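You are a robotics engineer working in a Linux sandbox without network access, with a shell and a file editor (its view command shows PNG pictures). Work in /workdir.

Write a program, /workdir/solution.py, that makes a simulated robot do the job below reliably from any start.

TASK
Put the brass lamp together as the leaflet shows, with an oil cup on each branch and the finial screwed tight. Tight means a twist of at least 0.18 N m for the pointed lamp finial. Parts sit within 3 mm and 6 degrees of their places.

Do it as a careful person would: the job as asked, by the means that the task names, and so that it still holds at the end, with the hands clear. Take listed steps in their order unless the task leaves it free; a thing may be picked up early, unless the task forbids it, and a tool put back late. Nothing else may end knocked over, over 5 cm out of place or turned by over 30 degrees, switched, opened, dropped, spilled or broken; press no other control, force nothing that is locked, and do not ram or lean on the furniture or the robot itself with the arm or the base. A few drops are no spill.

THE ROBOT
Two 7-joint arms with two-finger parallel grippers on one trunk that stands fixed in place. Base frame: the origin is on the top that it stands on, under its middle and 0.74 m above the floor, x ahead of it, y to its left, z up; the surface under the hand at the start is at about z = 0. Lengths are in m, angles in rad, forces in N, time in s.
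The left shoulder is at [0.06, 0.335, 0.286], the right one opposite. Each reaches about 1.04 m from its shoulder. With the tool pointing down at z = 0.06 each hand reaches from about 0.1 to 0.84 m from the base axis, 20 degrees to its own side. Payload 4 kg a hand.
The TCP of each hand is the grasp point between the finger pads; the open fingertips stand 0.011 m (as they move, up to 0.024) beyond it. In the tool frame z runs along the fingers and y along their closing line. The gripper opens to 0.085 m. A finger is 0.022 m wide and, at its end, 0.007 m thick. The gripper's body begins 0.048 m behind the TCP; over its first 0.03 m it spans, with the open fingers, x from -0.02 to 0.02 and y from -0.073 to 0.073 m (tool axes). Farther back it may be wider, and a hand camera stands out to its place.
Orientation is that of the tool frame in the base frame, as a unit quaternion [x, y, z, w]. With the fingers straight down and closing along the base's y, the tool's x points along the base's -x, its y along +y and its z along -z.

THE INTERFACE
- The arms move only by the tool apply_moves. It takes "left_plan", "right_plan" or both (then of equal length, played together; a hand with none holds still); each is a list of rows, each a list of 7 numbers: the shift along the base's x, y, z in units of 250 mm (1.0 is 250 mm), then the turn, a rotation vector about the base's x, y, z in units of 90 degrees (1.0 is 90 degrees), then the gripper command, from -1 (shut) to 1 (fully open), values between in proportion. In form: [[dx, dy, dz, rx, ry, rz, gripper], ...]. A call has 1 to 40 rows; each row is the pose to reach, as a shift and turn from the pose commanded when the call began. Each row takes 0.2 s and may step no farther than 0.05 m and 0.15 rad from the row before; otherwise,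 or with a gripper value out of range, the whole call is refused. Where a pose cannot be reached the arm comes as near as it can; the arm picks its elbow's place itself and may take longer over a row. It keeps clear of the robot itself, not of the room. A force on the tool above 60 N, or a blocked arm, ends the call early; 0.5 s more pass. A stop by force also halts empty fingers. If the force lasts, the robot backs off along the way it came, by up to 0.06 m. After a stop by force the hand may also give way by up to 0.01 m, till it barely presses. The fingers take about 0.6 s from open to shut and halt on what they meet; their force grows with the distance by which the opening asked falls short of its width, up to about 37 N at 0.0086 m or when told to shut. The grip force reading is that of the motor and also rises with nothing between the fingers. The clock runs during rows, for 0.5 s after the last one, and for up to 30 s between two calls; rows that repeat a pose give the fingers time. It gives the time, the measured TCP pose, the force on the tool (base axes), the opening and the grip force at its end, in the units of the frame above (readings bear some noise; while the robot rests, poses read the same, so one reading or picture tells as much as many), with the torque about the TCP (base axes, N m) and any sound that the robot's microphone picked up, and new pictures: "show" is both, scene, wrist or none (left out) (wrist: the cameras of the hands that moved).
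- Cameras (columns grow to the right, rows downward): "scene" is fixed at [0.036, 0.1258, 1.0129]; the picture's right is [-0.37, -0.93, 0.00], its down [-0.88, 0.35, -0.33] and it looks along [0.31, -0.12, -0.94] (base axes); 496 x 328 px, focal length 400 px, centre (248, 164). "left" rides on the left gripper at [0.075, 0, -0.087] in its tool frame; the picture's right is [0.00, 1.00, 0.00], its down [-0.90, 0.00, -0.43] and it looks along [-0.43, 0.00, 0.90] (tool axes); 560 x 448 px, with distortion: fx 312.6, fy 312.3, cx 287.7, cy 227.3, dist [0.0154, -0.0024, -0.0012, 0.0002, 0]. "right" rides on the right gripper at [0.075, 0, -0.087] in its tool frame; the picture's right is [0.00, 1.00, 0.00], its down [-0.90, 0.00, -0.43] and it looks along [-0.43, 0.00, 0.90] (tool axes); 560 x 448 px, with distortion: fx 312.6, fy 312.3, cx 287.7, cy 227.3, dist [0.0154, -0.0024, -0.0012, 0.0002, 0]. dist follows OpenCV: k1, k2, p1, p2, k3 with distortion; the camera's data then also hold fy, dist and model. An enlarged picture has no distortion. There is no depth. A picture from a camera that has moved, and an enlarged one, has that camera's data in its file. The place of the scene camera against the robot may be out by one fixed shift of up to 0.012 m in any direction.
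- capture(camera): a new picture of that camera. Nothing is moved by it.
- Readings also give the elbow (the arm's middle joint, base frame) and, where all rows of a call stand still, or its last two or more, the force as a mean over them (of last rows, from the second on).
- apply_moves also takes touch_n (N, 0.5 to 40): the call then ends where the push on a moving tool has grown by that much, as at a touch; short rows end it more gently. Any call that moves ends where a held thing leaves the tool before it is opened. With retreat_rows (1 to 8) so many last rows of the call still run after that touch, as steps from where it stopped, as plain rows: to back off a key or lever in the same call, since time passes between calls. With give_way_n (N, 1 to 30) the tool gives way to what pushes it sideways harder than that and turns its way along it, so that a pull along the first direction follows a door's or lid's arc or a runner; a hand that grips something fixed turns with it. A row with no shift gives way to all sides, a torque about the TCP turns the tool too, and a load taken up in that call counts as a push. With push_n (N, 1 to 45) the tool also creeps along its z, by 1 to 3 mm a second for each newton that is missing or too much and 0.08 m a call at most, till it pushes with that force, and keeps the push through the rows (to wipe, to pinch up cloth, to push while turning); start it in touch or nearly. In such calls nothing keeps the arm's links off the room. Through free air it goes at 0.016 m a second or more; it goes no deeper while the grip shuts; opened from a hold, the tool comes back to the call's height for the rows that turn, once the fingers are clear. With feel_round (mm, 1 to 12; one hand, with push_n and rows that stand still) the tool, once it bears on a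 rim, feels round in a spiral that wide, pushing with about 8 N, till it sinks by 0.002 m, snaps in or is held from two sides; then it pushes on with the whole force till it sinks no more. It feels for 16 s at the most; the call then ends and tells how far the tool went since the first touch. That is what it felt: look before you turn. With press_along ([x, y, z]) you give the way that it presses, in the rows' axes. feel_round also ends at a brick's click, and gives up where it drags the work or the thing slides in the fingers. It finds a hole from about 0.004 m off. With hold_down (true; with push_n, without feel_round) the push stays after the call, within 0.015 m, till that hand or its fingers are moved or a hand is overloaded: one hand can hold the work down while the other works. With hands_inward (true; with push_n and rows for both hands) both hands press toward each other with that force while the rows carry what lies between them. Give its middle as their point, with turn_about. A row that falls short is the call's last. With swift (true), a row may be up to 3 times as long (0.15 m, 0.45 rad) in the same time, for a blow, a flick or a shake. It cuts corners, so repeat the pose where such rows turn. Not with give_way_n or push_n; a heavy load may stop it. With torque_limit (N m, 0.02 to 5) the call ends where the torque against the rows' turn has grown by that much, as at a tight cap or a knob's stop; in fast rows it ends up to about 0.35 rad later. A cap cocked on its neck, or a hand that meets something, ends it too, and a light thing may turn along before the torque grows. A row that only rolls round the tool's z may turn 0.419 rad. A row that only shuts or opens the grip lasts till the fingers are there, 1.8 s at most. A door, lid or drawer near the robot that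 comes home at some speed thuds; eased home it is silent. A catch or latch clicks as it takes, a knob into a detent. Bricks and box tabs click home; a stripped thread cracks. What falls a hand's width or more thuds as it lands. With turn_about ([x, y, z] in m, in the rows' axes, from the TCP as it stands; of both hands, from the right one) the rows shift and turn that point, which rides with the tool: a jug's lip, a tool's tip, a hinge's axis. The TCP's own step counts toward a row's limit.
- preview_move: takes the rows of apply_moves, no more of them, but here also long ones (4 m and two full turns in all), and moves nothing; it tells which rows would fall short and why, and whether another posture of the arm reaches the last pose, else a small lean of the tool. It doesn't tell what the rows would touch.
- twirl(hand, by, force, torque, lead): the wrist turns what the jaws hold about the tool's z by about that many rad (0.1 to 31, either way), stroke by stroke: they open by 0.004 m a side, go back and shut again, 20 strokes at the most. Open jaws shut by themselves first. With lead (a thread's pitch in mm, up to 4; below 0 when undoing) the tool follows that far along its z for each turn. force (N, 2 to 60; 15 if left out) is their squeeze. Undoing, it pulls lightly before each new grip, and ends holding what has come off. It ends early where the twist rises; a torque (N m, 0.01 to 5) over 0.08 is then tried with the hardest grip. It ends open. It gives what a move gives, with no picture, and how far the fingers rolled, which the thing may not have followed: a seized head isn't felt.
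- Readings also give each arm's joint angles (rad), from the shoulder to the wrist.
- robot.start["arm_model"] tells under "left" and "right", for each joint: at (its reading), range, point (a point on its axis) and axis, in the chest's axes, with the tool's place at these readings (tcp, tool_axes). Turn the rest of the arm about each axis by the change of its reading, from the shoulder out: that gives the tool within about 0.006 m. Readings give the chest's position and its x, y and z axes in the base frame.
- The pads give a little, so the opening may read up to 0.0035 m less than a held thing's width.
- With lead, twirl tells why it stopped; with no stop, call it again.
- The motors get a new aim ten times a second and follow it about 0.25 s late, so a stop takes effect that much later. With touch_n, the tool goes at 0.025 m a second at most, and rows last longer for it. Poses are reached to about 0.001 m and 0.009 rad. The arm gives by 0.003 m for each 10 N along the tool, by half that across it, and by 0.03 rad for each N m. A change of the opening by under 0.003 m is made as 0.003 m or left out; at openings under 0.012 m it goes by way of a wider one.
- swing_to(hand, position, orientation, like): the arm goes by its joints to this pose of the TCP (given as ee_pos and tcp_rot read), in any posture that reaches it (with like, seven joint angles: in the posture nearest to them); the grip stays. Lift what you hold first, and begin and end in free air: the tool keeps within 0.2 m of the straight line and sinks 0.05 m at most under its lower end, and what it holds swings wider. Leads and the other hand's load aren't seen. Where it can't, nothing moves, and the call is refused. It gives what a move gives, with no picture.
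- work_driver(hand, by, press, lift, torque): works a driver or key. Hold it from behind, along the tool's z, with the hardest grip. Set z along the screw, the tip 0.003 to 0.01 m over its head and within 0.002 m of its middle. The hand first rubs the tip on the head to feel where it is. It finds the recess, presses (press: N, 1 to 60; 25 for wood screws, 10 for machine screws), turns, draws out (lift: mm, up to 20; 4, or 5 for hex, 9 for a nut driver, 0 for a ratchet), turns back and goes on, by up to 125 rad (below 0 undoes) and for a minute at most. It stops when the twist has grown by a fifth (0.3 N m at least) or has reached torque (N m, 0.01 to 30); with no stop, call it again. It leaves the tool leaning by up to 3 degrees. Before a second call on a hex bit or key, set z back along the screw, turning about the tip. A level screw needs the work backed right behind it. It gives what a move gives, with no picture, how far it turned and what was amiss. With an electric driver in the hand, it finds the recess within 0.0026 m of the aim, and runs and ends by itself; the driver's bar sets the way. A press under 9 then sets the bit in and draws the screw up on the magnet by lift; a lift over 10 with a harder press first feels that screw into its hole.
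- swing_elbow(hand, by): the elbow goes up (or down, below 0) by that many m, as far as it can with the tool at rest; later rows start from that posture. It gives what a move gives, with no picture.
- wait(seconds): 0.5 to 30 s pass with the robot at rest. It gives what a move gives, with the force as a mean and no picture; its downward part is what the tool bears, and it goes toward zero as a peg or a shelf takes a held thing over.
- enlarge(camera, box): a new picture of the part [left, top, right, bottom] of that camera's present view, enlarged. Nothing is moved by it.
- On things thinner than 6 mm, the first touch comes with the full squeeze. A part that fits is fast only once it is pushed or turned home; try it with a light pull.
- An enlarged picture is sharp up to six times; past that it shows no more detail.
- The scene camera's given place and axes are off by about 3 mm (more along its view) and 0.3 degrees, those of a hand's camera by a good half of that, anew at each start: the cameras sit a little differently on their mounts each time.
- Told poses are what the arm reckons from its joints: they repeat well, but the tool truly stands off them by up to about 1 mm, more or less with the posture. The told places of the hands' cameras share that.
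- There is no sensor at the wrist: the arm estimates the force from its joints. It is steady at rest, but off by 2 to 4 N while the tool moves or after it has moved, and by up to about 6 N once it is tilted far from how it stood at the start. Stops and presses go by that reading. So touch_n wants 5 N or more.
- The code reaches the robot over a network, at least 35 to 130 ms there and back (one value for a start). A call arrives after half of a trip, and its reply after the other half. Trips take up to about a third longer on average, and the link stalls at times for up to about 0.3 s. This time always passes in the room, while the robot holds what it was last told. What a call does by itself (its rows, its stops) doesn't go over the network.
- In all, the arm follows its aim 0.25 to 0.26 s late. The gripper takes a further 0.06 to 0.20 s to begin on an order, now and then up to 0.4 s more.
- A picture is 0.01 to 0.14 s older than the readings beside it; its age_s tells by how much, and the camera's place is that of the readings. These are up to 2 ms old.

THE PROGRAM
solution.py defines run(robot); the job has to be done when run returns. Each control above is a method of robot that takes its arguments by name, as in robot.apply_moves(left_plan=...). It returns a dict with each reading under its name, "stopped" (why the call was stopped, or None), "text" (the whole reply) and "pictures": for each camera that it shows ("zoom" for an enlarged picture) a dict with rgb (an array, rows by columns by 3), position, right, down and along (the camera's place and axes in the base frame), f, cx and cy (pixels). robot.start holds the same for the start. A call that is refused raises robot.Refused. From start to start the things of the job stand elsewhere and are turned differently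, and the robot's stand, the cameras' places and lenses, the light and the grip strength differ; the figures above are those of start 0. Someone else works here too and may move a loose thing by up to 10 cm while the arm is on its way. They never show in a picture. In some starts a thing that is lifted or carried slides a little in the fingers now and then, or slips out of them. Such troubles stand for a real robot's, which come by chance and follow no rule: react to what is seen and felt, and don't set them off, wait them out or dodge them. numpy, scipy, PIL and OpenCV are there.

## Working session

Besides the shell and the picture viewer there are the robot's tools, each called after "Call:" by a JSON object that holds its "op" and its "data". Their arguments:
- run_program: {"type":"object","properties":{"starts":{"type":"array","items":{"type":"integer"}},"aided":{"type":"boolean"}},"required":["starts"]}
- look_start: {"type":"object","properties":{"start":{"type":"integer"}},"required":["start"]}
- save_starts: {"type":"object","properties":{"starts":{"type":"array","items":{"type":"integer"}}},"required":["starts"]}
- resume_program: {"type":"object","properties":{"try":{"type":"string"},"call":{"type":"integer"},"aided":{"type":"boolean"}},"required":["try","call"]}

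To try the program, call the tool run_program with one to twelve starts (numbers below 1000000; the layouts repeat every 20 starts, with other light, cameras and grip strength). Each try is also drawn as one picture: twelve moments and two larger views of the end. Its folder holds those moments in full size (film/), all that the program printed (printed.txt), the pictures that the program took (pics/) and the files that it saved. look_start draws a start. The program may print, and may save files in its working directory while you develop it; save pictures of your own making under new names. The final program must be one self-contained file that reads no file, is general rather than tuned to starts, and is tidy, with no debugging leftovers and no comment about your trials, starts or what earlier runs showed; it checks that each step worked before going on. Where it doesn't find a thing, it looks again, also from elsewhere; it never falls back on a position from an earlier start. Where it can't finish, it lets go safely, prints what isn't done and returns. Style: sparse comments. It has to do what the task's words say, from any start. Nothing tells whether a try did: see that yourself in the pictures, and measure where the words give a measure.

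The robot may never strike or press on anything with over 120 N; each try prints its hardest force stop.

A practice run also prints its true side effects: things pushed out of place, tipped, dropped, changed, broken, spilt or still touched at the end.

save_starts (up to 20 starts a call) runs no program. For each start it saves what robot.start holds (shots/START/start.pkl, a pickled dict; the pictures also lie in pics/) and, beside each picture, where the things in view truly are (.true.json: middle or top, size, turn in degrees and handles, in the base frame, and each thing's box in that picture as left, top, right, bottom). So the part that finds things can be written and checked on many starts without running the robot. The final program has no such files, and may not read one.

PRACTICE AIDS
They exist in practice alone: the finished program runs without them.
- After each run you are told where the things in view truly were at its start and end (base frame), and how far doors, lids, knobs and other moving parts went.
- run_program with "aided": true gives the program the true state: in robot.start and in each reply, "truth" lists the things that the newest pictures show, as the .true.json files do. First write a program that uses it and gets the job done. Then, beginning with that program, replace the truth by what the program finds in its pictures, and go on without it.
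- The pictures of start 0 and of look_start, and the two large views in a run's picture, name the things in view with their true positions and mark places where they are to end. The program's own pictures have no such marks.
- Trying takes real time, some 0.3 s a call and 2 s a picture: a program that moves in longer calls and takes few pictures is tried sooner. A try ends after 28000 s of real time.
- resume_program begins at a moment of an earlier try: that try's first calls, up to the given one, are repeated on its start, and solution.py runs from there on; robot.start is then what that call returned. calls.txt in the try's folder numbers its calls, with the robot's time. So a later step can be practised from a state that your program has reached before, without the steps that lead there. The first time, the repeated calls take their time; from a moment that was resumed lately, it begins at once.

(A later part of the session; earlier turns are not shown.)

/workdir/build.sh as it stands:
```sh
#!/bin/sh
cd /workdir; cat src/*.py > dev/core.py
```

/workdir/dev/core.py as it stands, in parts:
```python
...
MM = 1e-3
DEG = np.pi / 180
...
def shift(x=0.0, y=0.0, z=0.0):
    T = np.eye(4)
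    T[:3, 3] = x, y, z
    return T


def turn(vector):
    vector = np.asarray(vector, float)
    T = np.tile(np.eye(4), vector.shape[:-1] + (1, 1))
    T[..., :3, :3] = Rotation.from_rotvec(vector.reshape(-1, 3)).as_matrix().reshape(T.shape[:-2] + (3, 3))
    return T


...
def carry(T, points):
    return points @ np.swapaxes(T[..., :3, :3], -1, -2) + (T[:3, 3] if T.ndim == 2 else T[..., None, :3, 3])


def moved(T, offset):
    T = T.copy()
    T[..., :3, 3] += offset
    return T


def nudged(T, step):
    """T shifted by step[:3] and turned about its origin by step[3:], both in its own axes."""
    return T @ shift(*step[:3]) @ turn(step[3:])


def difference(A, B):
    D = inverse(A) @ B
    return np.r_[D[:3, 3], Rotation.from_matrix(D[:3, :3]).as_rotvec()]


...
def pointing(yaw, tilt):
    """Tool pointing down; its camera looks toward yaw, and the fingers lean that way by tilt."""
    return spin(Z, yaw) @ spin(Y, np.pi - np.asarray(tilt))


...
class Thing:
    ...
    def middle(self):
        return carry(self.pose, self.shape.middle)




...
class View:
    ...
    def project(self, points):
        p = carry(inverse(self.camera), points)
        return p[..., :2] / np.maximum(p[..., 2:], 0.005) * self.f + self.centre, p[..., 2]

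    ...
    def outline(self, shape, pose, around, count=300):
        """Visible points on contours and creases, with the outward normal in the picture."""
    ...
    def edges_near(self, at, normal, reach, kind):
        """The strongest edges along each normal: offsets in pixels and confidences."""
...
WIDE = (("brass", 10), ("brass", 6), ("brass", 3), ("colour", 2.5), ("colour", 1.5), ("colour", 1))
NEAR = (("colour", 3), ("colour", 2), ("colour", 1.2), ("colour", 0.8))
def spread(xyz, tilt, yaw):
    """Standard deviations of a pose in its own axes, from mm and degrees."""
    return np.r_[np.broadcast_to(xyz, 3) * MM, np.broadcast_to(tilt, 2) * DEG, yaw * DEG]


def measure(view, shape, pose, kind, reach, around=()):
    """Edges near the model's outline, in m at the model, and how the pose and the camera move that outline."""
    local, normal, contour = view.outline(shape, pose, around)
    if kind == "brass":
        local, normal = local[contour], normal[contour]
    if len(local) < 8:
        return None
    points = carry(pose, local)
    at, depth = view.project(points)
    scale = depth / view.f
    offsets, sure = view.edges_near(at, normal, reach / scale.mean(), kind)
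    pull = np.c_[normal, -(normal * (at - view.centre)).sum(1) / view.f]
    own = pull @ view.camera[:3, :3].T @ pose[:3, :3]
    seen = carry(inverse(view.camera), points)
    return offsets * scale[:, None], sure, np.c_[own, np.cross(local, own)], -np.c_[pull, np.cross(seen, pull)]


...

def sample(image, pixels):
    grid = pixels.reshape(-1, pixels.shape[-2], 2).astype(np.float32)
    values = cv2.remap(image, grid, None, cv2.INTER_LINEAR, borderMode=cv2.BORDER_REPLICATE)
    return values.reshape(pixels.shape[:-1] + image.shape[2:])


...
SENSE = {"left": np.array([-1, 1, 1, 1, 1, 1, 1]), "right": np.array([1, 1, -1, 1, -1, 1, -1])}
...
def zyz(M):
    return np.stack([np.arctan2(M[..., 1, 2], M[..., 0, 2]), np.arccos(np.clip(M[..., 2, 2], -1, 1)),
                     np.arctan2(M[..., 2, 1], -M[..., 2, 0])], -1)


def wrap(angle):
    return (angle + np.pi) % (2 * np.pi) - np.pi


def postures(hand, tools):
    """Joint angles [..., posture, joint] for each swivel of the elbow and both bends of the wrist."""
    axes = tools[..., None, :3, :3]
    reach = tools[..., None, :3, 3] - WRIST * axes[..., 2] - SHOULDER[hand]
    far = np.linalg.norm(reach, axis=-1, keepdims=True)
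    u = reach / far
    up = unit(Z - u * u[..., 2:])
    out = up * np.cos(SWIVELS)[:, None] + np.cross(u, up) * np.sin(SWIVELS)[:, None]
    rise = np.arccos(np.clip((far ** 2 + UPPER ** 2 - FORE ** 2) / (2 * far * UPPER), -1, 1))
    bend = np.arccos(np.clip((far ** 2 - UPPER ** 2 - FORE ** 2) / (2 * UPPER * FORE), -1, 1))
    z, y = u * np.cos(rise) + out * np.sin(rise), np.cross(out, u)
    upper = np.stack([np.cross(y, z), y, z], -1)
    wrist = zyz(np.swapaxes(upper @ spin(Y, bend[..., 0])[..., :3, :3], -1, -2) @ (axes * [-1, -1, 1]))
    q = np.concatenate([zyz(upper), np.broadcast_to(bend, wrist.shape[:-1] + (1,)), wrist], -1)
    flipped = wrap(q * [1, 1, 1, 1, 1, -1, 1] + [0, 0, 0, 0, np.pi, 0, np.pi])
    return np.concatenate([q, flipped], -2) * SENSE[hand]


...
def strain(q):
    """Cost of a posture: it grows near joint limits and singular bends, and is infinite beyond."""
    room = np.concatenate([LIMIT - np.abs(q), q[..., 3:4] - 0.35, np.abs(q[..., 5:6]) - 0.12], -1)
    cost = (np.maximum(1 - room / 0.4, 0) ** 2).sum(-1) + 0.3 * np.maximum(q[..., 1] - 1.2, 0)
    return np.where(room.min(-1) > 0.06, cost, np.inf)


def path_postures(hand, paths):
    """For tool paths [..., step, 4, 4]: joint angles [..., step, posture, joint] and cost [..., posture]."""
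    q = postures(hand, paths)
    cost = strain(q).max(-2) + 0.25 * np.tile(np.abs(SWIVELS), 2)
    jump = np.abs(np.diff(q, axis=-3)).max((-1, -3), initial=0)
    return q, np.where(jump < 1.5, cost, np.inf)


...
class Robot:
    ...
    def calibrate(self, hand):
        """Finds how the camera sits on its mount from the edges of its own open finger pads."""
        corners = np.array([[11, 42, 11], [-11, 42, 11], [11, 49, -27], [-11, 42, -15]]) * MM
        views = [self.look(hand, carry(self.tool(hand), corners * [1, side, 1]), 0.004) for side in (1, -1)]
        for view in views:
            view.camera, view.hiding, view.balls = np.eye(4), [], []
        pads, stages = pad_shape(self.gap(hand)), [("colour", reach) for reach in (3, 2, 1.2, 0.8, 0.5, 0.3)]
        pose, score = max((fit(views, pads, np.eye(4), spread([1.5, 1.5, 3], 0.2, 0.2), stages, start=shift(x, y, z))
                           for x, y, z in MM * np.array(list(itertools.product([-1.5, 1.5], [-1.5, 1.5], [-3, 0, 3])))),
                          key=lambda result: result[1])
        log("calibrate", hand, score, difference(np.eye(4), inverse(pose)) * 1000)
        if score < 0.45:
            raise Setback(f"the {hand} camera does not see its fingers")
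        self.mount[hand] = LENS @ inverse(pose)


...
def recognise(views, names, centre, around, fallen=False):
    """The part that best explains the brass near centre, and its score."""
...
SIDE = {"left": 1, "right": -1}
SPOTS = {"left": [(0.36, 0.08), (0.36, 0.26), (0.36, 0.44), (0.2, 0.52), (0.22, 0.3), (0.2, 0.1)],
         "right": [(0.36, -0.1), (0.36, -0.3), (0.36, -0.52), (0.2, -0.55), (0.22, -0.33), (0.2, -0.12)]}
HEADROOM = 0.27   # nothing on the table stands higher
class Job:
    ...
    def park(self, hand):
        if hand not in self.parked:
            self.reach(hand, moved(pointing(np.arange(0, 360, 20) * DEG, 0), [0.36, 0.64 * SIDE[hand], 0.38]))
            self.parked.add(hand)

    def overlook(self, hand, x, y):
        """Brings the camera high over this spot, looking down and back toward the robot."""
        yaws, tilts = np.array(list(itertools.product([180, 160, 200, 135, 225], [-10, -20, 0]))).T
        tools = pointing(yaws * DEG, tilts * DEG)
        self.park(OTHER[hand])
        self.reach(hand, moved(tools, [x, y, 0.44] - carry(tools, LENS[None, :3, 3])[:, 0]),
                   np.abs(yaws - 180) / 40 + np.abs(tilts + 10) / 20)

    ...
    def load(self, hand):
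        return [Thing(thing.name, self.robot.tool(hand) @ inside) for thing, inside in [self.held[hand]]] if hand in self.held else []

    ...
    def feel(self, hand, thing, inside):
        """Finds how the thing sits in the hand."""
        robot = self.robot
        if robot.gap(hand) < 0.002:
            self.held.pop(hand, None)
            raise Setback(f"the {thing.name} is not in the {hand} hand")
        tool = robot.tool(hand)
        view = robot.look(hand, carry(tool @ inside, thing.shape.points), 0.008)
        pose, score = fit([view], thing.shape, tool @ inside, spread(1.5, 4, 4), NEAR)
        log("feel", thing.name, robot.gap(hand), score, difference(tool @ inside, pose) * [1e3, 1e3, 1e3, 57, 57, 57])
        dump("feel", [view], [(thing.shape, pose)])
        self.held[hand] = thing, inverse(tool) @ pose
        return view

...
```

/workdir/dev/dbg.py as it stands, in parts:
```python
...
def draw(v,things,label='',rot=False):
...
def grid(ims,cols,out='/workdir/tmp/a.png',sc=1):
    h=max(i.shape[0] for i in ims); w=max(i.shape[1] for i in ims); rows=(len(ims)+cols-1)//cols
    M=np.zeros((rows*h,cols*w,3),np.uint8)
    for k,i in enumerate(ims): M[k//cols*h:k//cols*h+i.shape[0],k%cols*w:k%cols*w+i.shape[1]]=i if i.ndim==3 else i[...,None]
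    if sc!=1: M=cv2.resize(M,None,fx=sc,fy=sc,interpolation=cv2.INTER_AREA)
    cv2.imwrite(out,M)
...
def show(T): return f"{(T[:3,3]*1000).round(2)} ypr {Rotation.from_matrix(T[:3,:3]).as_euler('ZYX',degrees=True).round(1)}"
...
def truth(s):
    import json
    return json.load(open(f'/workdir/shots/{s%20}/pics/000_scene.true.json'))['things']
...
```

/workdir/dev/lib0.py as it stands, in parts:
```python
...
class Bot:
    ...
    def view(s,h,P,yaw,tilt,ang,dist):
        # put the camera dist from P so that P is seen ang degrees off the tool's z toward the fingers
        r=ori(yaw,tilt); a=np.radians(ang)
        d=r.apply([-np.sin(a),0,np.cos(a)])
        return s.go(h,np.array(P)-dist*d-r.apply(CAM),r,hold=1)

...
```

```bash
cd /workdir; cat runs/010_start0/log.txt | cut -c1-250; grep swing runs/010_start0/trace.txt | head -50 | cut -d' ' -f1,3- | sed 's/ F .*dq/ dq/; s/  */ /g'
```

```text
[4 2s 2r] calibrate left 0.8105 [ 0.11  0.7  -2.06  0.06  0.73  2.54]
[6 2s 3r] calibrate right 0.8405 [ 0.28 -0.59  2.89  0.21  0.27  2.25]
[92 160s 78r] REFUSED swing_to right it found no way there; nothing moved [-2.47  0.53  2.47  2.21  0.53  1.54 -1.22] [-2.69  0.75  1.94  2.39  0.9   1.75 -1.39] [-0.77  0.28  0.05  1.29 -0.01  1.57 -2.32]
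[176 263s 136r] clump 191 [ 0.146 -0.201  0.019] hub 0.7532
[176 263s 137r] clump 171 [ 0.248 -0.312  0.024] bowl 0.7314
[176 263s 146r] clump 127 [0.413 0.374 0.028] branch 0.212
[176 263s 156r] clump 109 [0.414 0.267 0.018] branch 0.1887
[176 263s 158r] clump 100 [ 0.392 -0.058  0.026] cup 0.465
[176 263s 159r] clump 90 [ 0.355 -0.179  0.03 ] cup 0.5198
[176 263s 161r] clump 90 [ 0.419 -0.302  0.028] cup 0.5996
[176 263s 162r] clump 88 [ 0.333 -0.332  0.03 ] cup 0.6154
[176 263s 164r] clump 87 [ 0.438 -0.218  0.029] finial 0.4468
[176 263s 165r] clump 84 [ 0.235 -0.11   0.031] thick stem 0.7339
[176 263s 167r] clump 76 [ 0.283 -0.195  0.029] cup 0.705
[176 263s 169r] clump 74 [0.21  0.297 0.024] branch 0.3529
[176 263s 173r] clump 74 [0.248 0.427 0.026] branch 0.3382
[176 263s 177r] clump 54 [0.29  0.335 0.016] branch 0.3844
[176 263s 179r] clump 49 [ 0.347 -0.261  0.033] slim stem 0.5448
[176 263s 179r] STATE s 176
[176 263s 179r] MISS ['branch [0.258, 0.422, 0.021] tilt 7: off 7 8', 'branch [0.404, 0.369, 0.026] tilt 1: off 4 1', 'branch [0.293, 0.329, 0.013] tilt 90: off 6 89', 'branch [0.208, 0.293, 0.019] tilt 3: off 5 2', 'branch [0.409, 0.269, 0.014] tilt
[176 263s 181r] pick thick stem left 0.3423 0.046 (0.032 0 True) 40.09 [ 0.8   0.76 -0.    1.4  -0.48  1.52 -0.63]
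[183 302s 195r] refit thick stem 0.8307 0.9065 [ 0.3   1.48 -0.28  0.4  -0.07  0.29]
[186 307s 197r] grip None 0.0314 0.032 37.1 [-1.2 -1.1 -0.5]
[189 310s 199r] feel thick stem 0.0314 0.8768 [-1.23 -0.6  -0.37 -0.23 -0.22 -0.73]
[189 310s 200r] place left 0.04528 0.0454 [ 0.48  0.41  0.    1.65 -0.57  1.52 -0.86]
[195 316s 204r] lamp 0.6964 [-2.    1.22  0.3  -0.   -0.   -0.19]
[197 317s 206r] feel thick stem 0.0314 0.8471 [ 0.042  0.056  0.024  0.04  -0.004 -0.191]
[199 318s 207r] feel thick stem 0.0314 0.8203 [ 0.009 -0.008  0.004 -0.014  0.005 -0.058]
[201 319s 208r] feel thick stem 0.0314 0.8182 [ 0.01   0.007  0.003  0.016 -0.01   0.453]
[203 328s 214r] down None [-1.33  0.35  0.73  0.12  0.04  0.32] [-4.9 -2.6 -2.3]
[204 328s 214r] feel thick stem 0.0314 0.763 [-1.25  0.09 -0.01  0.11  1.28  0.17]
[204 328s 214r] held at [-2.7  -0.32  0.27  0.    1.24 -0.16]
[210 334s 218r] refit thick stem 0.7749 0.8941 [ 0.71  1.27  0.2  -0.09  0.04 -0.05]
[210 334s 218r] placed thick stem [-1.98  0.94  0.45 -0.09  1.29 -0.21]
[210 334s 218r] STATE 0 210
[210 334s 220r] pick hub left 0.1758 0.072 (0.058 0 True) 30.24 [ 1.09  0.71 -0.    1.55 -0.56  1.12 -0.95]
[216 342s 223r] refit hub 0.874 0.7928 [-0.86  1.18 -0.06  0.31 -0.37 -0.4 ]
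[219 346s 225r] grip None 0.0576 0.058 36.4 [-3.4 -1.4 -1.2]
[222 349s 227r] feel hub 0.0576 0.8935 [-0.308 -0.674  0.252 -0.071 -0.061  0.136]
[222 349s 227r] place left 0.04114 0.0716 [ 0.7   0.42 -0.    1.65 -0.33  1.49 -0.6 ]
[228 355s 232r] lamp 0.7066 [ 0.548  0.006 -0.37   0.061  0.043  0.201]
[230 356s 233r] feel hub 0.0576 0.8991 [ 0.03   0.016  0.008  0.011 -0.003 -0.003]
[232 357s 234r] feel hub 0.0576 0.9048 [-0.037 -0.014 -0.013 -0.019  0.016  0.01 ]
[234 358s 235r] feel hub 0.0576 0.9068 [ 0.007  0.014  0.005  0.011  0.002 -0.011]
[236 364s 239r] down None [-0.959  0.879 -0.375  0.122  0.45   0.074] [-0.6 -0.4 -0.9]
[237 364s 239r] feel hub 0.0576 0.8175 [-0.019 -0.012  0.02   0.001  0.035  0.074]
[237 364s 239r] held at [-0.222 -0.929  0.773  0.182 -0.382 -0.051]
[243 370s 243r] refit hub 0.8771 0.9405 [ 0.51  1.25 -0.31  0.17  0.47  0.19]
[243 370s 243r] placed hub [0.292 0.32  0.472 0.353 0.088 0.138]
[243 370s 243r] STATE 1 243
7 right 3.4s [ 0.488 -0.45 0.353] [-0.55 0.4 -0.47 1.26 0.2 1.58 2.56] dq 0.01652
8 right 2.0s [ 0.36 -0.641 0.38 ] [-0.81 0.28 -0.01 1.29 -0. 1.57 2.55] dq 0.01934
10 left 2.8s [0.408 0.148 0.354] [ 0.18 0.21 -0.42 1.5 0.13 1.44 1.91] dq 0.03891
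11 left 2.9s [0.383 0.125 0.35 ] [ 0.37 0.15 -0.31 1.56 0.14 1.4 1.19] dq 0.02782
12 left 2.9s [0.355 0.106 0.347] [ 0.48 0.11 -0.29 1.62 0.15 1.36 0.46] dq 0.09873
13 left 2.8s [0.329 0.091 0.344] [ 0.65 0.07 -0.19 1.69 0.15 1.32 -0.25] dq 0.1036
14 left 2.9s [0.302 0.08 0.34 ] [ 0.71 0.02 -0.22 1.75 0.15 1.27 -0.96] dq 0.2295
17 left 2.4s [0.383 0.032 0.407] [ 0.13 0.08 -0.76 1.54 0.2 1.2 -1. ] dq 0.01986
18 left 2.0s [0.459 0.013 0.511] [-0.36 0.15 -1.22 1.34 0.26 1.12 -1.05] dq 0.05527
19 left 2.2s [0.512 0.045 0.662] [-0.86 0.16 -1.62 1.14 0.22 1.03 -1.03] dq 0.1793
20 left 1.8s [0.443 0.143 0.468] [-1.29 0.26 -1.97 1.54 0.25 1.17 -0.85] dq 0.1218
21 left 2.0s [0.301 0.26 0.341] [-1.77 0.37 -2.42 1.97 0.36 1.32 -0.73] dq 0.1346
24 left 2.3s [0.323 0.36 0.339] [-2.12 0.36 -2.3 1.94 0.31 1.29 -0.26] dq 0.151
25 left 2.0s [0.301 0.44 0.341] [-2.54 0.34 -2.31 1.94 0.22 1.27 0.18] dq 0.172
28 left 2.8s [0.343 0.502 0.479] [-2.46 0.44 -1.72 1.6 -0.4 1.43 0.28] dq 0.1035
29 left 2.8s [0.343 0.573 0.377] [-1.87 0.38 -0.94 1.55 -0.37 1.48 0.47] dq 0.0492
30 left 2.6s [0.309 0.605 0.342] [-1.36 0.26 -0.21 1.56 -0.39 1.52 0.68] dq 0.04241
31 left 2.6s [0.257 0.629 0.367] [-0.86 0.14 0.47 1.58 -0.37 1.55 0.85] dq 0.01363
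32 left 2.6s [0.189 0.641 0.409] [-0.46 0.01 1.05 1.58 -0.33 1.59 1.03] dq 0.1652
33 left 2.9s [0.114 0.65 0.42 ] [-1.09 0.02 0.72 1.56 -0.4 1.66 1.31] dq 1.313
34 left 2.5s [0.129 0.617 0.357] [-0.42 0.07 1.32 1.73 -0.33 1.58 1.42] dq 0.07139
35 left 2.8s [0.139 0.572 0.335] [ 0.27 0.26 2.09 1.87 -0.35 1.58 1.69] dq 0.1004
36 left 2.3s [0.142 0.52 0.341] [ 0.84 0.39 2.69 2.01 -0.33 1.54 1.9 ] dq 0.09024
39 left 1.8s [0.175 0.561 0.381] [ 1.19 0.42 2.88 1.97 -0.37 1.38 1.68] dq 0.1021
40 left 1.9s [0.252 0.58 0.445] [ 1.59 0.45 3.01 1.91 -0.44 1.19 1.36] dq 0.1062
41 left 1.9s [0.252 0.406 0.39 ] [ 2.01 0.6 3.05 2.03 -0.33 1.42 1. ] dq 0.1525
42 left 2.3s [0.161 0.3 0.341] [ 2.58 0.74 3.04 2.15 -0.14 1.57 0.46] dq 0.126
45 left 1.9s [0.175 0.221 0.36 ] [ 2.62 0.7 2.73 2.02 -0.27 1.66 0.13] dq 0.1176
46 left 2.2s [0.125 0.1 0.352] [ 2.73 0.64 2.33 1.89 -0.45 1.71 -0.35] dq 0.111
49 left 2.7s [0.259 0.144 0.348] [ 2.02 0.46 1.78 1.7 -0.27 1.7 -0.7 ] dq 0.07747
50 left 3.0s [0.381 0.214 0.36 ] [ 1.17 0.32 1.07 1.48 -0.15 1.7 -1.07] dq 0.05343
51 left 2.9s [0.463 0.33 0.423] [ 0.37 0.23 0.48 1.24 -0.07 1.7 -1.37] dq 0.01614
52 left 2.3s [0.441 0.497 0.401] [-0.23 0.25 0.24 1.27 -0.04 1.64 -1.84] dq 0.01917
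53 left 2.2s [0.36 0.64 0.38] [-0.77 0.28 0.05 1.29 -0.02 1.57 -2.33] dq 0.047
55 right 2.6s [ 0.431 -0.521 0.368] [-0.17 0.25 0.33 1.39 0. 1.51 1.9 ] dq 0.03295
56 right 2.8s [ 0.452 -0.391 0.363] [0.48 0.19 0.66 1.51 0.03 1.44 1.23] dq 0.05065
57 right 2.8s [ 0.43 -0.271 0.361] [1.16 0.13 1. 1.62 0.06 1.38 0.53] dq 0.06547
58 right 3.0s [ 0.377 -0.172 0.354] [ 1.8 0.01 1.23 1.72 0.16 1.33 -0.25] dq 0.1923
59 right 2.9s [ 0.301 -0.1 0.341] [ 2.61 0.21 2.01 1.82 -0.09 1.26 -0.58] dq 0.2239
62 right 3.6s [ 0.301 -0.3 0.341] [ 2.36 0.41 2.66 2.01 -0.24 1.33 0.36] dq 0.1591
65 right 2.4s [ 0.314 -0.416 0.342] [ 1.79 0.32 2.55 1.95 -0.28 1.35 0.83] dq 0.1485
66 right 2.0s [ 0.301 -0.52 0.34 ] [ 1.32 0.2 2.38 1.88 -0.3 1.33 1.13] dq 0.1309
69 right 2.8s [ 0.141 -0.55 0.341] [ 1.04 0.27 2.74 1.96 -0.27 1.46 1.76] dq 0.1015
72 right 2.5s [ 0.341 -0.47 0.362] [ 1.63 0.17 2.42 1.8 -0.24 1.38 1.38] dq 0.1335
73 right 2.4s [ 0.145 -0.33 0.353] [ 2.16 0.66 2.98 2.08 -0.1 1.72 0.83] dq 0.1223
76 right 3.7s [ 0.18 -0.508 0.404] [ 1.23 0.14 2.58 1.68 -0.16 1.81 0.74] dq 0.1357
77 right 2.6s [ 0.036 -0.678 0.427] [ 0.5 -0.42 2.2 1.29 -0.21 1.87 0.44] dq 0.07431
78 right 2.9s [-0.297 -0.605 0.468] [-0.26 -0.95 1.88 0.9 -0.28 1.94 0.23] dq 0.03496
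79 right 2.7s [-0.213 -0.406 0.385] [-0.54 -0.37 2.19 1.43 0.07 1.93 -0.45] dq 0.07149
80 right 2.6s [-0.005 -0.233 0.412] [-0.75 0.26 2.62 1.94 0.41 1.9 -1.07] dq 0.1044
```

```bash
cd /workdir; python - <<'E'
s=open('src/d_arm.py').read()
s=s.replace('''    q = np.concatenate([zyz(upper), np.broadcast_to(bend, wrist.shape[:-1] + (1,)), wrist], -1)
    flipped = wrap(q * [1, 1, 1, 1, 1, -1, 1] + [0, 0, 0, 0, np.pi, 0, np.pi])
    return np.concatenate([q, flipped], -2) * SENSE[hand]
''','''    shoulder = zyz(upper)
    twisted = np.abs(shoulder[..., ::2]).sum(-1, keepdims=True) > np.pi
    q = np.concatenate([np.where(twisted, flipped(shoulder), shoulder), np.broadcast_to(bend, twisted.shape)], -1)
    return np.concatenate([np.concatenate([q, w], -1) for w in (wrist, flipped(wrist))], -2) * SENSE[hand]
''')
s=s.replace('''def wrap(angle):
    return (angle + np.pi) % (2 * np.pi) - np.pi
''','''def flipped(angles):
    """The other three angles that give the same turn."""
    return (angles * [1, -1, 1] + [0, np.pi, 0]) % (2 * np.pi) - np.pi
''')
s=s.replace('''0.3 * np.maximum(q[..., 1] - 1.2, 0)
''','''0.3 * np.maximum(q[..., 1] - 1.2, 0)
    cost += 0.08 * (q[..., 0] ** 2 + q[..., 2] ** 2) + 0.02 * q[..., 4] ** 2
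''')
s=s.replace('''    jump = np.abs(np.diff(q, axis=-3)).max((-1, -3), initial=0)
    return q, np.where(jump < 1.5, cost, np.inf)''','''    jump = np.abs(np.diff(q, axis=-3)).max(-3, initial=0)
    return q, np.where(jump[..., 3:].max(-1) < 1.2, cost + 0.3 * jump[..., :3].max(-1), np.inf)''')
open('src/d_arm.py','w').write(s)

s=open('src/c_vision.py').read()
i=s.index('def measure'); j=s.index('def sample')
s=s[:i]+'''def measure(view, shape, pose, kind, reach, around):
    """Edges near the model's outline, in m at the model, and how a change of pose moves that outline."""
    local, normal, contour = view.outline(shape, pose, around)
    if kind == "brass":
        local, normal = local[contour], normal[contour]
    if len(local) < 8:
        return None
    at, depth = view.project(carry(pose, local))
    scale = depth / view.f
    offsets, sure = view.edges_near(at, normal, reach / scale.mean(), kind)
    pull = np.c_[normal, -(normal * (at - view.centre)).sum(1) / view.f] @ view.camera[:3, :3].T
    own = pull @ pose[:3, :3]
    return offsets * scale[:, None], sure, np.c_[own, np.cross(local, own)], pull


def settle(offsets, sure, slope, start, sigma, reach):
    """Robust Gauss-Newton step; `start` is the present departure from the prior with spread sigma."""
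    step = np.zeros(len(sigma))
    for width in reach * np.array([0.6, 0.5, 0.4, 0.3, 0.25, 0.2, 0.2]):
        like = sure * np.exp(-0.5 * ((offsets - (slope @ step)[:, None]) / width) ** 2)
        like /= like.sum(1, keepdims=True) + 0.15
        weight = 0.1 / width ** 2
        normal = weight * slope.T @ (slope * like.sum(1)[:, None]) + np.diag(sigma ** -2.0)
        step = np.linalg.solve(normal, weight * slope.T @ (like * offsets).sum(1) - start / sigma ** 2)
    return step


def fit(views, shape, guess, sigma, stages=WIDE, around=(), start=None, drift=0.003):
    """Fits the shape's edges to the views, each of which may be off by `drift` times its distance.

    Returns the pose and the share of its outline that is borne out.
    """
    pose, score = guess if start is None else start, 0.0
    slack = [drift * np.linalg.norm(view.camera[:3, 3] - carry(pose, shape.middle)) + 1e-6 for view in views]
    sigma, shifts = np.r_[sigma, np.repeat(slack, 3)], np.zeros((len(views), 3))
    for kind, reach in stages:
        found = [(measure(view, shape, moved(pose, shifts[k]), kind, reach * MM, around), k) for k, view in enumerate(views)]
        found = [(*m[:2], np.c_[m[2], np.kron(np.eye(len(views))[k], m[3])]) for m, k in found if m]
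        if not found:
            return pose, 0.0
        offsets, sure, slope = map(np.vstack, zip(*found))
        step = settle(offsets, sure, slope, np.r_[difference(guess, pose), shifts.ravel()], sigma, reach * MM)
        pose, shifts = nudged(pose, step[:6]), shifts + step[6:].reshape(-1, 3)
        miss = (offsets - (slope @ step)[:, None]) / max(0.35 * reach * MM, 0.4 * MM)
        score = (np.minimum(2 * sure, 1) * np.exp(-0.5 * miss ** 2)).max(1).mean()
    return pose, score


'''+s[j:]
open('src/c_vision.py','w').write(s)
s=open('src/d_arm.py').read()
s=s.replace("stages, start=shift(x, y, z))","stages, start=shift(x, y, z), drift=0)")
open('src/d_arm.py','w').write(s)
s=open('src/g_job.py').read()
s=s.replace('''SPOTS = {"left": [(0.36, 0.08), (0.36, 0.26), (0.36, 0.44), (0.2, 0.52), (0.22, 0.3), (0.2, 0.1)],
         "right": [(0.36, -0.1), (0.36, -0.3), (0.36, -0.52), (0.2, -0.55), (0.22, -0.33), (0.2, -0.12)]}''','''SPOTS = {"left": [(0.42, 0.27), (0.42, 0.08), (0.26, 0.08), (0.28, 0.27), (0.26, 0.46), (0.42, 0.46)],
         "right": [(0.42, -0.31), (0.42, -0.1), (0.26, -0.1), (0.28, -0.31), (0.26, -0.52), (0.42, -0.52)]}''')
s=s.replace("[180, 160, 200, 135, 225], [-10, -20, 0]","[180, 160, 200, 135, 225], [-5, -15, 5]").replace("np.abs(tilts + 10) / 20","np.abs(tilts + 5) / 15")
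s=s.replace("moved(pointing(np.arange(0, 360, 20) * DEG, 0), [0.36, 0.64 * SIDE[hand], 0.38]))","moved(pointing(np.arange(0, 360, 20) * DEG, 0), [0.4, 0.62 * SIDE[hand], 0.38]))")
s=s.replace("spread(1.5, 4, 4), NEAR)","spread(1.5, 4, 4), NEAR, drift=0.002)")
open('src/g_job.py','w').write(s)
E
./build.sh; cat > tmp/t.py <<'E'
import sys,time,glob; sys.path.insert(0,'/workdir/dev')
from dbg import *
import core
views,clumps,zooms=pickle.load(open(glob.glob('runs/010_start0/survey*.pkl')[0],'rb'))
ims=[]
for c,z in zip(clumps,zooms):
    if c[:,1].mean()>0.1:
        t,sc=recognise(z,['branch'],c.mean(0),[]); print(show(t.pose),t.middle(),sc,[round(v.f) for v in z],[v.camera[:3,3].round(2) for v in z])
        ims+=[draw(v,[tuple(t)]) for v in z]
print([t['centre'] for t in truth(0) if 'branch' in t['name']])
grid(ims[:12],6,sc=0.55)
E
python tmp/t.py
```

```text
[366.03 367.15  25.78] ypr [ 5.5 -1.5  0.5] [0.402 0.371 0.027] 0.4402564548825603 [1300, 1293, 1296] [array([0.36, 0.44, 0.44]), array([0.36, 0.26, 0.44]), array([0.36, 0.08, 0.44])]
[437.51 250.81  15.94] ypr [143.4   3.4 -66.4] [0.408 0.272 0.014] 0.3696942180682048 [1360, 1370, 1359] [array([0.36, 0.44, 0.44]), array([0.36, 0.26, 0.44]), array([0.36, 0.08, 0.44])]
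[171.69 291.15  21.25] ypr [7.8 3.  0.4] [0.208 0.296 0.02 ] 0.4716596756340596 [1287, 1486, 1562] [array([0.2 , 0.1 , 0.44]), array([0.22, 0.3 , 0.44]), array([0.36, 0.26, 0.44])]
[290.51 421.61  26.11] ypr [176.7   6.9  -0.1] [0.254 0.424 0.022] 0.4502054343854863 [1385, 1322, 1600] [array([0.22, 0.3 , 0.44]), array([0.2 , 0.52, 0.44]), array([0.36, 0.44, 0.44])]
[282.17 297.3   10.98] ypr [ 75.8  -5.7 -89.5] [0.29  0.333 0.015] 0.5354625921542642 [1868, 1867, 1859] [array([0.22, 0.3 , 0.44]), array([0.36, 0.44, 0.44]), array([0.36, 0.26, 0.44])]
[[0.258, 0.422, 0.021], [0.404, 0.369, 0.026], [0.293, 0.329, 0.013], [0.208, 0.293, 0.019], [0.409, 0.269, 0.014]]
```

```bash
cd /workdir && ls && wc -l src/*.py dev/*.py && cat build.sh && cat solution.py
```

```text
build.sh
dev
pics
runs
shots
solution.py
src
start0
tmp
   194 src/a_geom.py
    63 src/b_parts.py
   235 src/c_vision.py
   266 src/d_arm.py
   150 src/e_scene.py
   147 src/f_plan.py
   347 src/g_job.py
    75 dev/bundle.py
  1402 dev/core.py
    41 dev/dbg.py
    84 dev/lib0.py
    51 dev/run.py
  3055 total
#!/bin/sh
cd /workdir; cat src/*.py > dev/core.py
import sys; sys.path.insert(0,'/workdir/dev')
from run import *
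def run(link):
    job=Job(setup(link))
    def f():
        job.calibrate(); job.survey(); save(job,'s')
        st=int(os.getcwd().split('start')[-1]); core.log('MISS',compare(job.lamp+job.loose,truth(st)))
        for k,name in enumerate(ORDER[:2]):
            job.step(name); save(job,k)
    guard(f)
```

```bash
cd /workdir && cat src/a_geom.py src/b_parts.py
```

```text
"""Assembles the brass lamp: thick stem, hub, five branches, five cups, slim stem, bowl, finial."""
import collections
import functools
import itertools

import cv2
import numpy as np
from scipy import ndimage
from scipy.spatial import cKDTree
from scipy.spatial.transform import Rotation

MM = 1e-3
DEG = np.pi / 180
HANDS = ("left", "right")
OTHER = {"left": "right", "right": "left"}
X, Y, Z = np.eye(3)


def log(*a): pass


class Setback(Exception):
    """A step did not work; the caller may try it again."""


# ---------------------------------------------------------------- poses (4 x 4, stackable)

def shift(x=0.0, y=0.0, z=0.0):
    T = np.eye(4)
    T[:3, 3] = x, y, z
    return T


def turn(vector):
    vector = np.asarray(vector, float)
    T = np.tile(np.eye(4), vector.shape[:-1] + (1, 1))
    T[..., :3, :3] = Rotation.from_rotvec(vector.reshape(-1, 3)).as_matrix().reshape(T.shape[:-2] + (3, 3))
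    return T


def spin(axis, angle):
    return turn(np.multiply.outer(angle, axis))


def inverse(T):
    return np.linalg.inv(T)


def carry(T, points):
    return points @ np.swapaxes(T[..., :3, :3], -1, -2) + (T[:3, 3] if T.ndim == 2 else T[..., None, :3, 3])


def moved(T, offset):
    T = T.copy()
    T[..., :3, 3] += offset
    return T


def nudged(T, step):
    """T shifted by step[:3] and turned about its origin by step[3:], both in its own axes."""
    return T @ shift(*step[:3]) @ turn(step[3:])


def difference(A, B):
    D = inverse(A) @ B
    return np.r_[D[:3, 3], Rotation.from_matrix(D[:3, :3]).as_rotvec()]


def unit(v):
    return v / np.maximum(np.linalg.norm(v, axis=-1, keepdims=True), 1e-12)


def lean(T):
    return np.arccos(np.clip(T[..., 2, 2], -1, 1))


def heading(T):
    return np.arctan2(T[1, 0] - T[0, 1], T[0, 0] + T[1, 1])


def upright(T):
    return shift(*T[:3, 3]) @ spin(Z, heading(T))


def pointing(yaw, tilt):
    """Tool pointing down; its camera looks toward yaw, and the fingers lean that way by tilt."""
    return spin(Z, yaw) @ spin(Y, np.pi - np.asarray(tilt))


# ---------------------------------------------------------------- shapes (sizes in mm)

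def loft(rings):
    """Closed mesh through rings of equally many points, which run anticlockwise."""
    rings = np.array(rings, float)
    count, n = rings.shape[:2]
    a = (np.arange(count - 1)[:, None] * n + np.arange(n)).ravel()
    b = a // n * n + (a + 1) % n
    return rings.reshape(-1, 3), np.r_[np.c_[a, b, b + n], np.c_[a, b + n, a + n]]


def lathe(profile, n=36, at=(0, 0, 0), axis=Z):
    angle = np.arange(n) * 2 * np.pi / n
    points, faces = loft([np.c_[r * np.cos(angle), r * np.sin(angle), np.full(n, z)] for r, z in profile])
    return Rotation.align_vectors([axis], [Z])[0].apply(points) + at, faces


def prism(levels, at=(0, 0, 0), closed=True):
    """Rectangular levels (half x, half y, z), from below."""
    if closed:
        levels = [(0, 0, levels[0][2]), *levels, (0, 0, levels[-1][2])]
    points, faces = loft([[(x, y, z), (-x, y, z), (-x, -y, z), (x, -y, z)] for x, y, z in levels])
    return points + at, faces


def box(x0, x1, y0, y1, z0, z1):
    half = (x1 - x0) / 2, (y1 - y0) / 2
    return prism([(*half, z0), (*half, z1)], at=((x0 + x1) / 2, (y0 + y1) / 2, 0))


def rounded(half_a, half_b, radius):
    """Outline of a rectangle with round corners, anticlockwise."""
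    angle = np.linspace(0, np.pi / 2, 5)
    line = np.c_[half_a - radius + radius * np.cos(angle), half_b - radius + radius * np.sin(angle)]
    line = np.r_[line, line[::-1] * [-1, 1]]
    return np.r_[line, -line]


def tube(path, radius):
    pieces = []
    for (x0, z0), (x1, z1) in zip(path, path[1:]):
        along = np.array([x1 - x0, 0, z1 - z0])
        length = np.linalg.norm(along)
        arc = [(radius * np.cos(a), radius * np.sin(a)) for a in np.radians([0, 23, 46, 68, 90])]
        profile = [(r, -z) for r, z in arc[::-1]] + [(r, length + z) for r, z in arc]
        pieces.append(lathe(profile, 14, (x0, 0, z0), along / length))
    return pieces


class Shape:
    """A union of meshes, with the edges that can show in a picture and points on its surface."""

    def __init__(self, *pieces, spacing=2.5):
        points, faces, base = [], [], 0
        for p, f in pieces:
            p, index = np.unique(np.round(p, 4) + 0.0, axis=0, return_inverse=True)
            points.append(p)
            faces.append(index.ravel()[f] + base)
            base += len(p)
        self.points, faces = np.vstack(points) * MM, np.vstack(faces)
        a, b, c = self.points[faces.T]
        normals = np.cross(b - a, c - a)
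        area = np.linalg.norm(normals, axis=1) / 2
        keep = area > 1e-12
        self.faces, self.normals, area = faces[keep], unit(normals[keep]), area[keep]
        pairs = np.sort(self.faces[:, [0, 1, 1, 2, 2, 0]].reshape(-1, 2), axis=1)
        order = np.lexsort(pairs.T)
        twin = (pairs[order[1:]] == pairs[order[:-1]]).all(1)
        edges, sides = pairs[order[:-1][twin]], np.c_[order[:-1][twin], order[1:][twin]] // 3
        bend = (self.normals[sides[:, 0]] * self.normals[sides[:, 1]]).sum(1)
        real = bend < 0.99999
        self.edges, self.sides, self.sharp = edges[real], sides[real], bend[real] < np.cos(33 * DEG)
        rng = np.random.default_rng(0)
        count = int(8 * area.sum() / (spacing * MM) ** 2)
        corners = self.points[self.faces[rng.choice(len(area), count, p=area / area.sum())]]
        cloud = np.r_[self.points, np.einsum("nk,nkd->nd", rng.dirichlet([1, 1, 1], len(corners)), corners)]
        self.cloud = cloud[np.unique(np.round(cloud / (spacing * MM)), axis=0, return_index=True)[1]]
        self.middle = (self.points.min(0) + self.points.max(0)) / 2
        self.radius = np.linalg.norm(self.points - self.middle, axis=1).max()

    def facing(self, eye):
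        return ((eye - self.points[self.faces[:, 0]]) * self.normals).sum(1) > 0

    def landmarks(self, count):
        chosen, far = [], np.linalg.norm(self.cloud - self.middle, axis=1)
        for _ in range(count):
            chosen.append(self.cloud[far.argmax()])
            far = np.minimum(far, np.linalg.norm(self.cloud - chosen[-1], axis=1))
        return np.array(chosen)


class Thing:
    def __init__(self, name, pose):
        self.name, self.shape, self.pose = name, SHAPES[name], pose

    def __iter__(self):
        return iter((self.shape, self.pose))

    def cloud(self):
        return carry(self.pose, self.shape.cloud)

    def middle(self):
        return carry(self.pose, self.shape.middle)




def mirrored(half, height):
    """Closed profile of a bored part whose upper half mirrors the lower."""
    half = [(4.5, 1), (5.5, 0), *half]
    return half + [(r, height - z) for r, z in half[::-1]] + half[:1]


def hub_pieces():
    pieces = [lathe(mirrored([(27, 0), (29, 3), (29, 6), (27.5, 8.5)], 20), 40)]
    for k in range(5):
        points, faces = prism([(5.3, 3.3, 14), (5.3, 3.3, 20.05), (5.35, 3.35, 20.05)], (SLOT / MM, 0, 0), False)
        pieces.append((carry(spin(Z, k * 72 * DEG), points), faces[:, ::-1]))
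    return pieces


def tray(half_x, half_y):
    ring = [(rounded(half_x - inset, half_y - inset, 17 - inset) * size, z) for inset, size, z in
            [(0, 0, 0), (0, 1, 0), (0, 1, 14), (4, 1, 14), (7, 1, 4), (0, 0, 4)]]
    return loft([np.c_[line, np.full(len(line), z)] for line, z in ring])


SLOT = 18.8 * MM                       # radius of the hub's slots
DISC = np.array([66, 0, 11.5]) * MM    # a branch's cup seat, from the top of its tab
ROD_TOP = 194.5 * MM
TRAY_FLOOR = 4 * MM

SHAPES = {
    "foot": Shape(lathe([(0, 0), (64, 0), (64, 8), (58, 12), (42, 17), (30, 25), (15.6, 31), (18, 34), (18, 36),
                         (0, 36)], 48),
                  lathe([(0, 36), (4, 36), (4, 177.3), (3, 178.3), (3, 193), (2, 194.5), (0, 194.5)], 16), spacing=4),
    "thick stem": Shape(lathe(mirrored([(16, 0), (16, 4), (10, 9), (10, 13), (17, 19.2), (19.8, 26)], 56))),
    "hub": Shape(*hub_pieces()),
    "branch": Shape(prism([(3.8, 1.9, -19.6), (5, 3, -17.4), (5, 3, 0)]),
                    prism([(8.9, 4.1, 0), (9.5, 4.7, 0.6), (9.5, 4.7, 12.6), (8.9, 4.1, 13.2)], (4.8, 0, 0)),
                    *tube([(12.8, 7.8), (23.6, 15.5), (36.6, 11.8), (44.7, -4), (56.5, -9.2), (64.8, -3.9), (66, 3)],
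                          4.6),
                    lathe([(0, 8), (5, 8), (8, 14.5), (5, 21), (0, 21)], 20, (30, 0, 0)),
                    lathe([(0, 4.3), (5.6, 4.3), (12, 8.5), (12, 11.5), (3, 11.5), (3, 18.3), (1.6, 21), (0, 21)], 24,
                          (66, 0, 0)), spacing=2),
    "cup": Shape(lathe([(0, 10), (3.4, 10), (3.4, 1), (4.6, 0), (11.2, 0), (11.2, 2), (7.4, 5), (7.4, 9), (15, 13),
                        (19.4, 18.5), (20.4, 28), (18.6, 28), (17.2, 19), (11, 15), (0, 14)], 32)),
    "slim stem": Shape(lathe(mirrored([(12, 0), (12, 4), (9, 7), (9, 19), (12, 22.5), (12.2, 24.9)], 50))),
    "bowl": Shape(lathe([(4.5, 1), (5.5, 0), (14, 0), (22.5, 3.6), (28, 11), (29.6, 20), (28, 20), (26.5, 12),
                         (21, 6), (11, 4), (9, 8), (9, 20), (4.5, 20), (4.5, 1)], 40)),
    "finial": Shape(lathe([(0, 10), (3, 10), (3, 1), (4, 0), (10.4, 0), (10.4, 3), (7.7, 6), (8.6, 13.4),
                           (13.7, 18.6), (14.6, 25), (13.8, 30.5), (2.5, 47.7), (0.9, 54), (0, 54)], 24)),
    "parts tray": Shape(tray(130, 145), spacing=3),
    "branch tray": Shape(tray(105, 135), box(16, 46.5, -122, 122, 4, 34), spacing=3),
}
COUNT = {"thick stem": 1, "hub": 1, "branch": 5, "cup": 5, "slim stem": 1, "bowl": 1, "finial": 1}


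def turns(yaws, pitches, rolls):
    angles = np.array(list(itertools.product(yaws, pitches, rolls))) * DEG
    return spin(Z, angles[:, 0]) @ spin(Y, angles[:, 1]) @ spin(X, angles[:, 2])


BRANCH_TURNS = turns(range(0, 360, 12), range(-30, 31, 15), range(-180, 180, 20))
LYING_TURNS = turns(range(0, 360, 10), (82, 98), [0])
FALLEN_TURNS = turns(range(0, 360, 15), range(0, 181, 15), [0])
```

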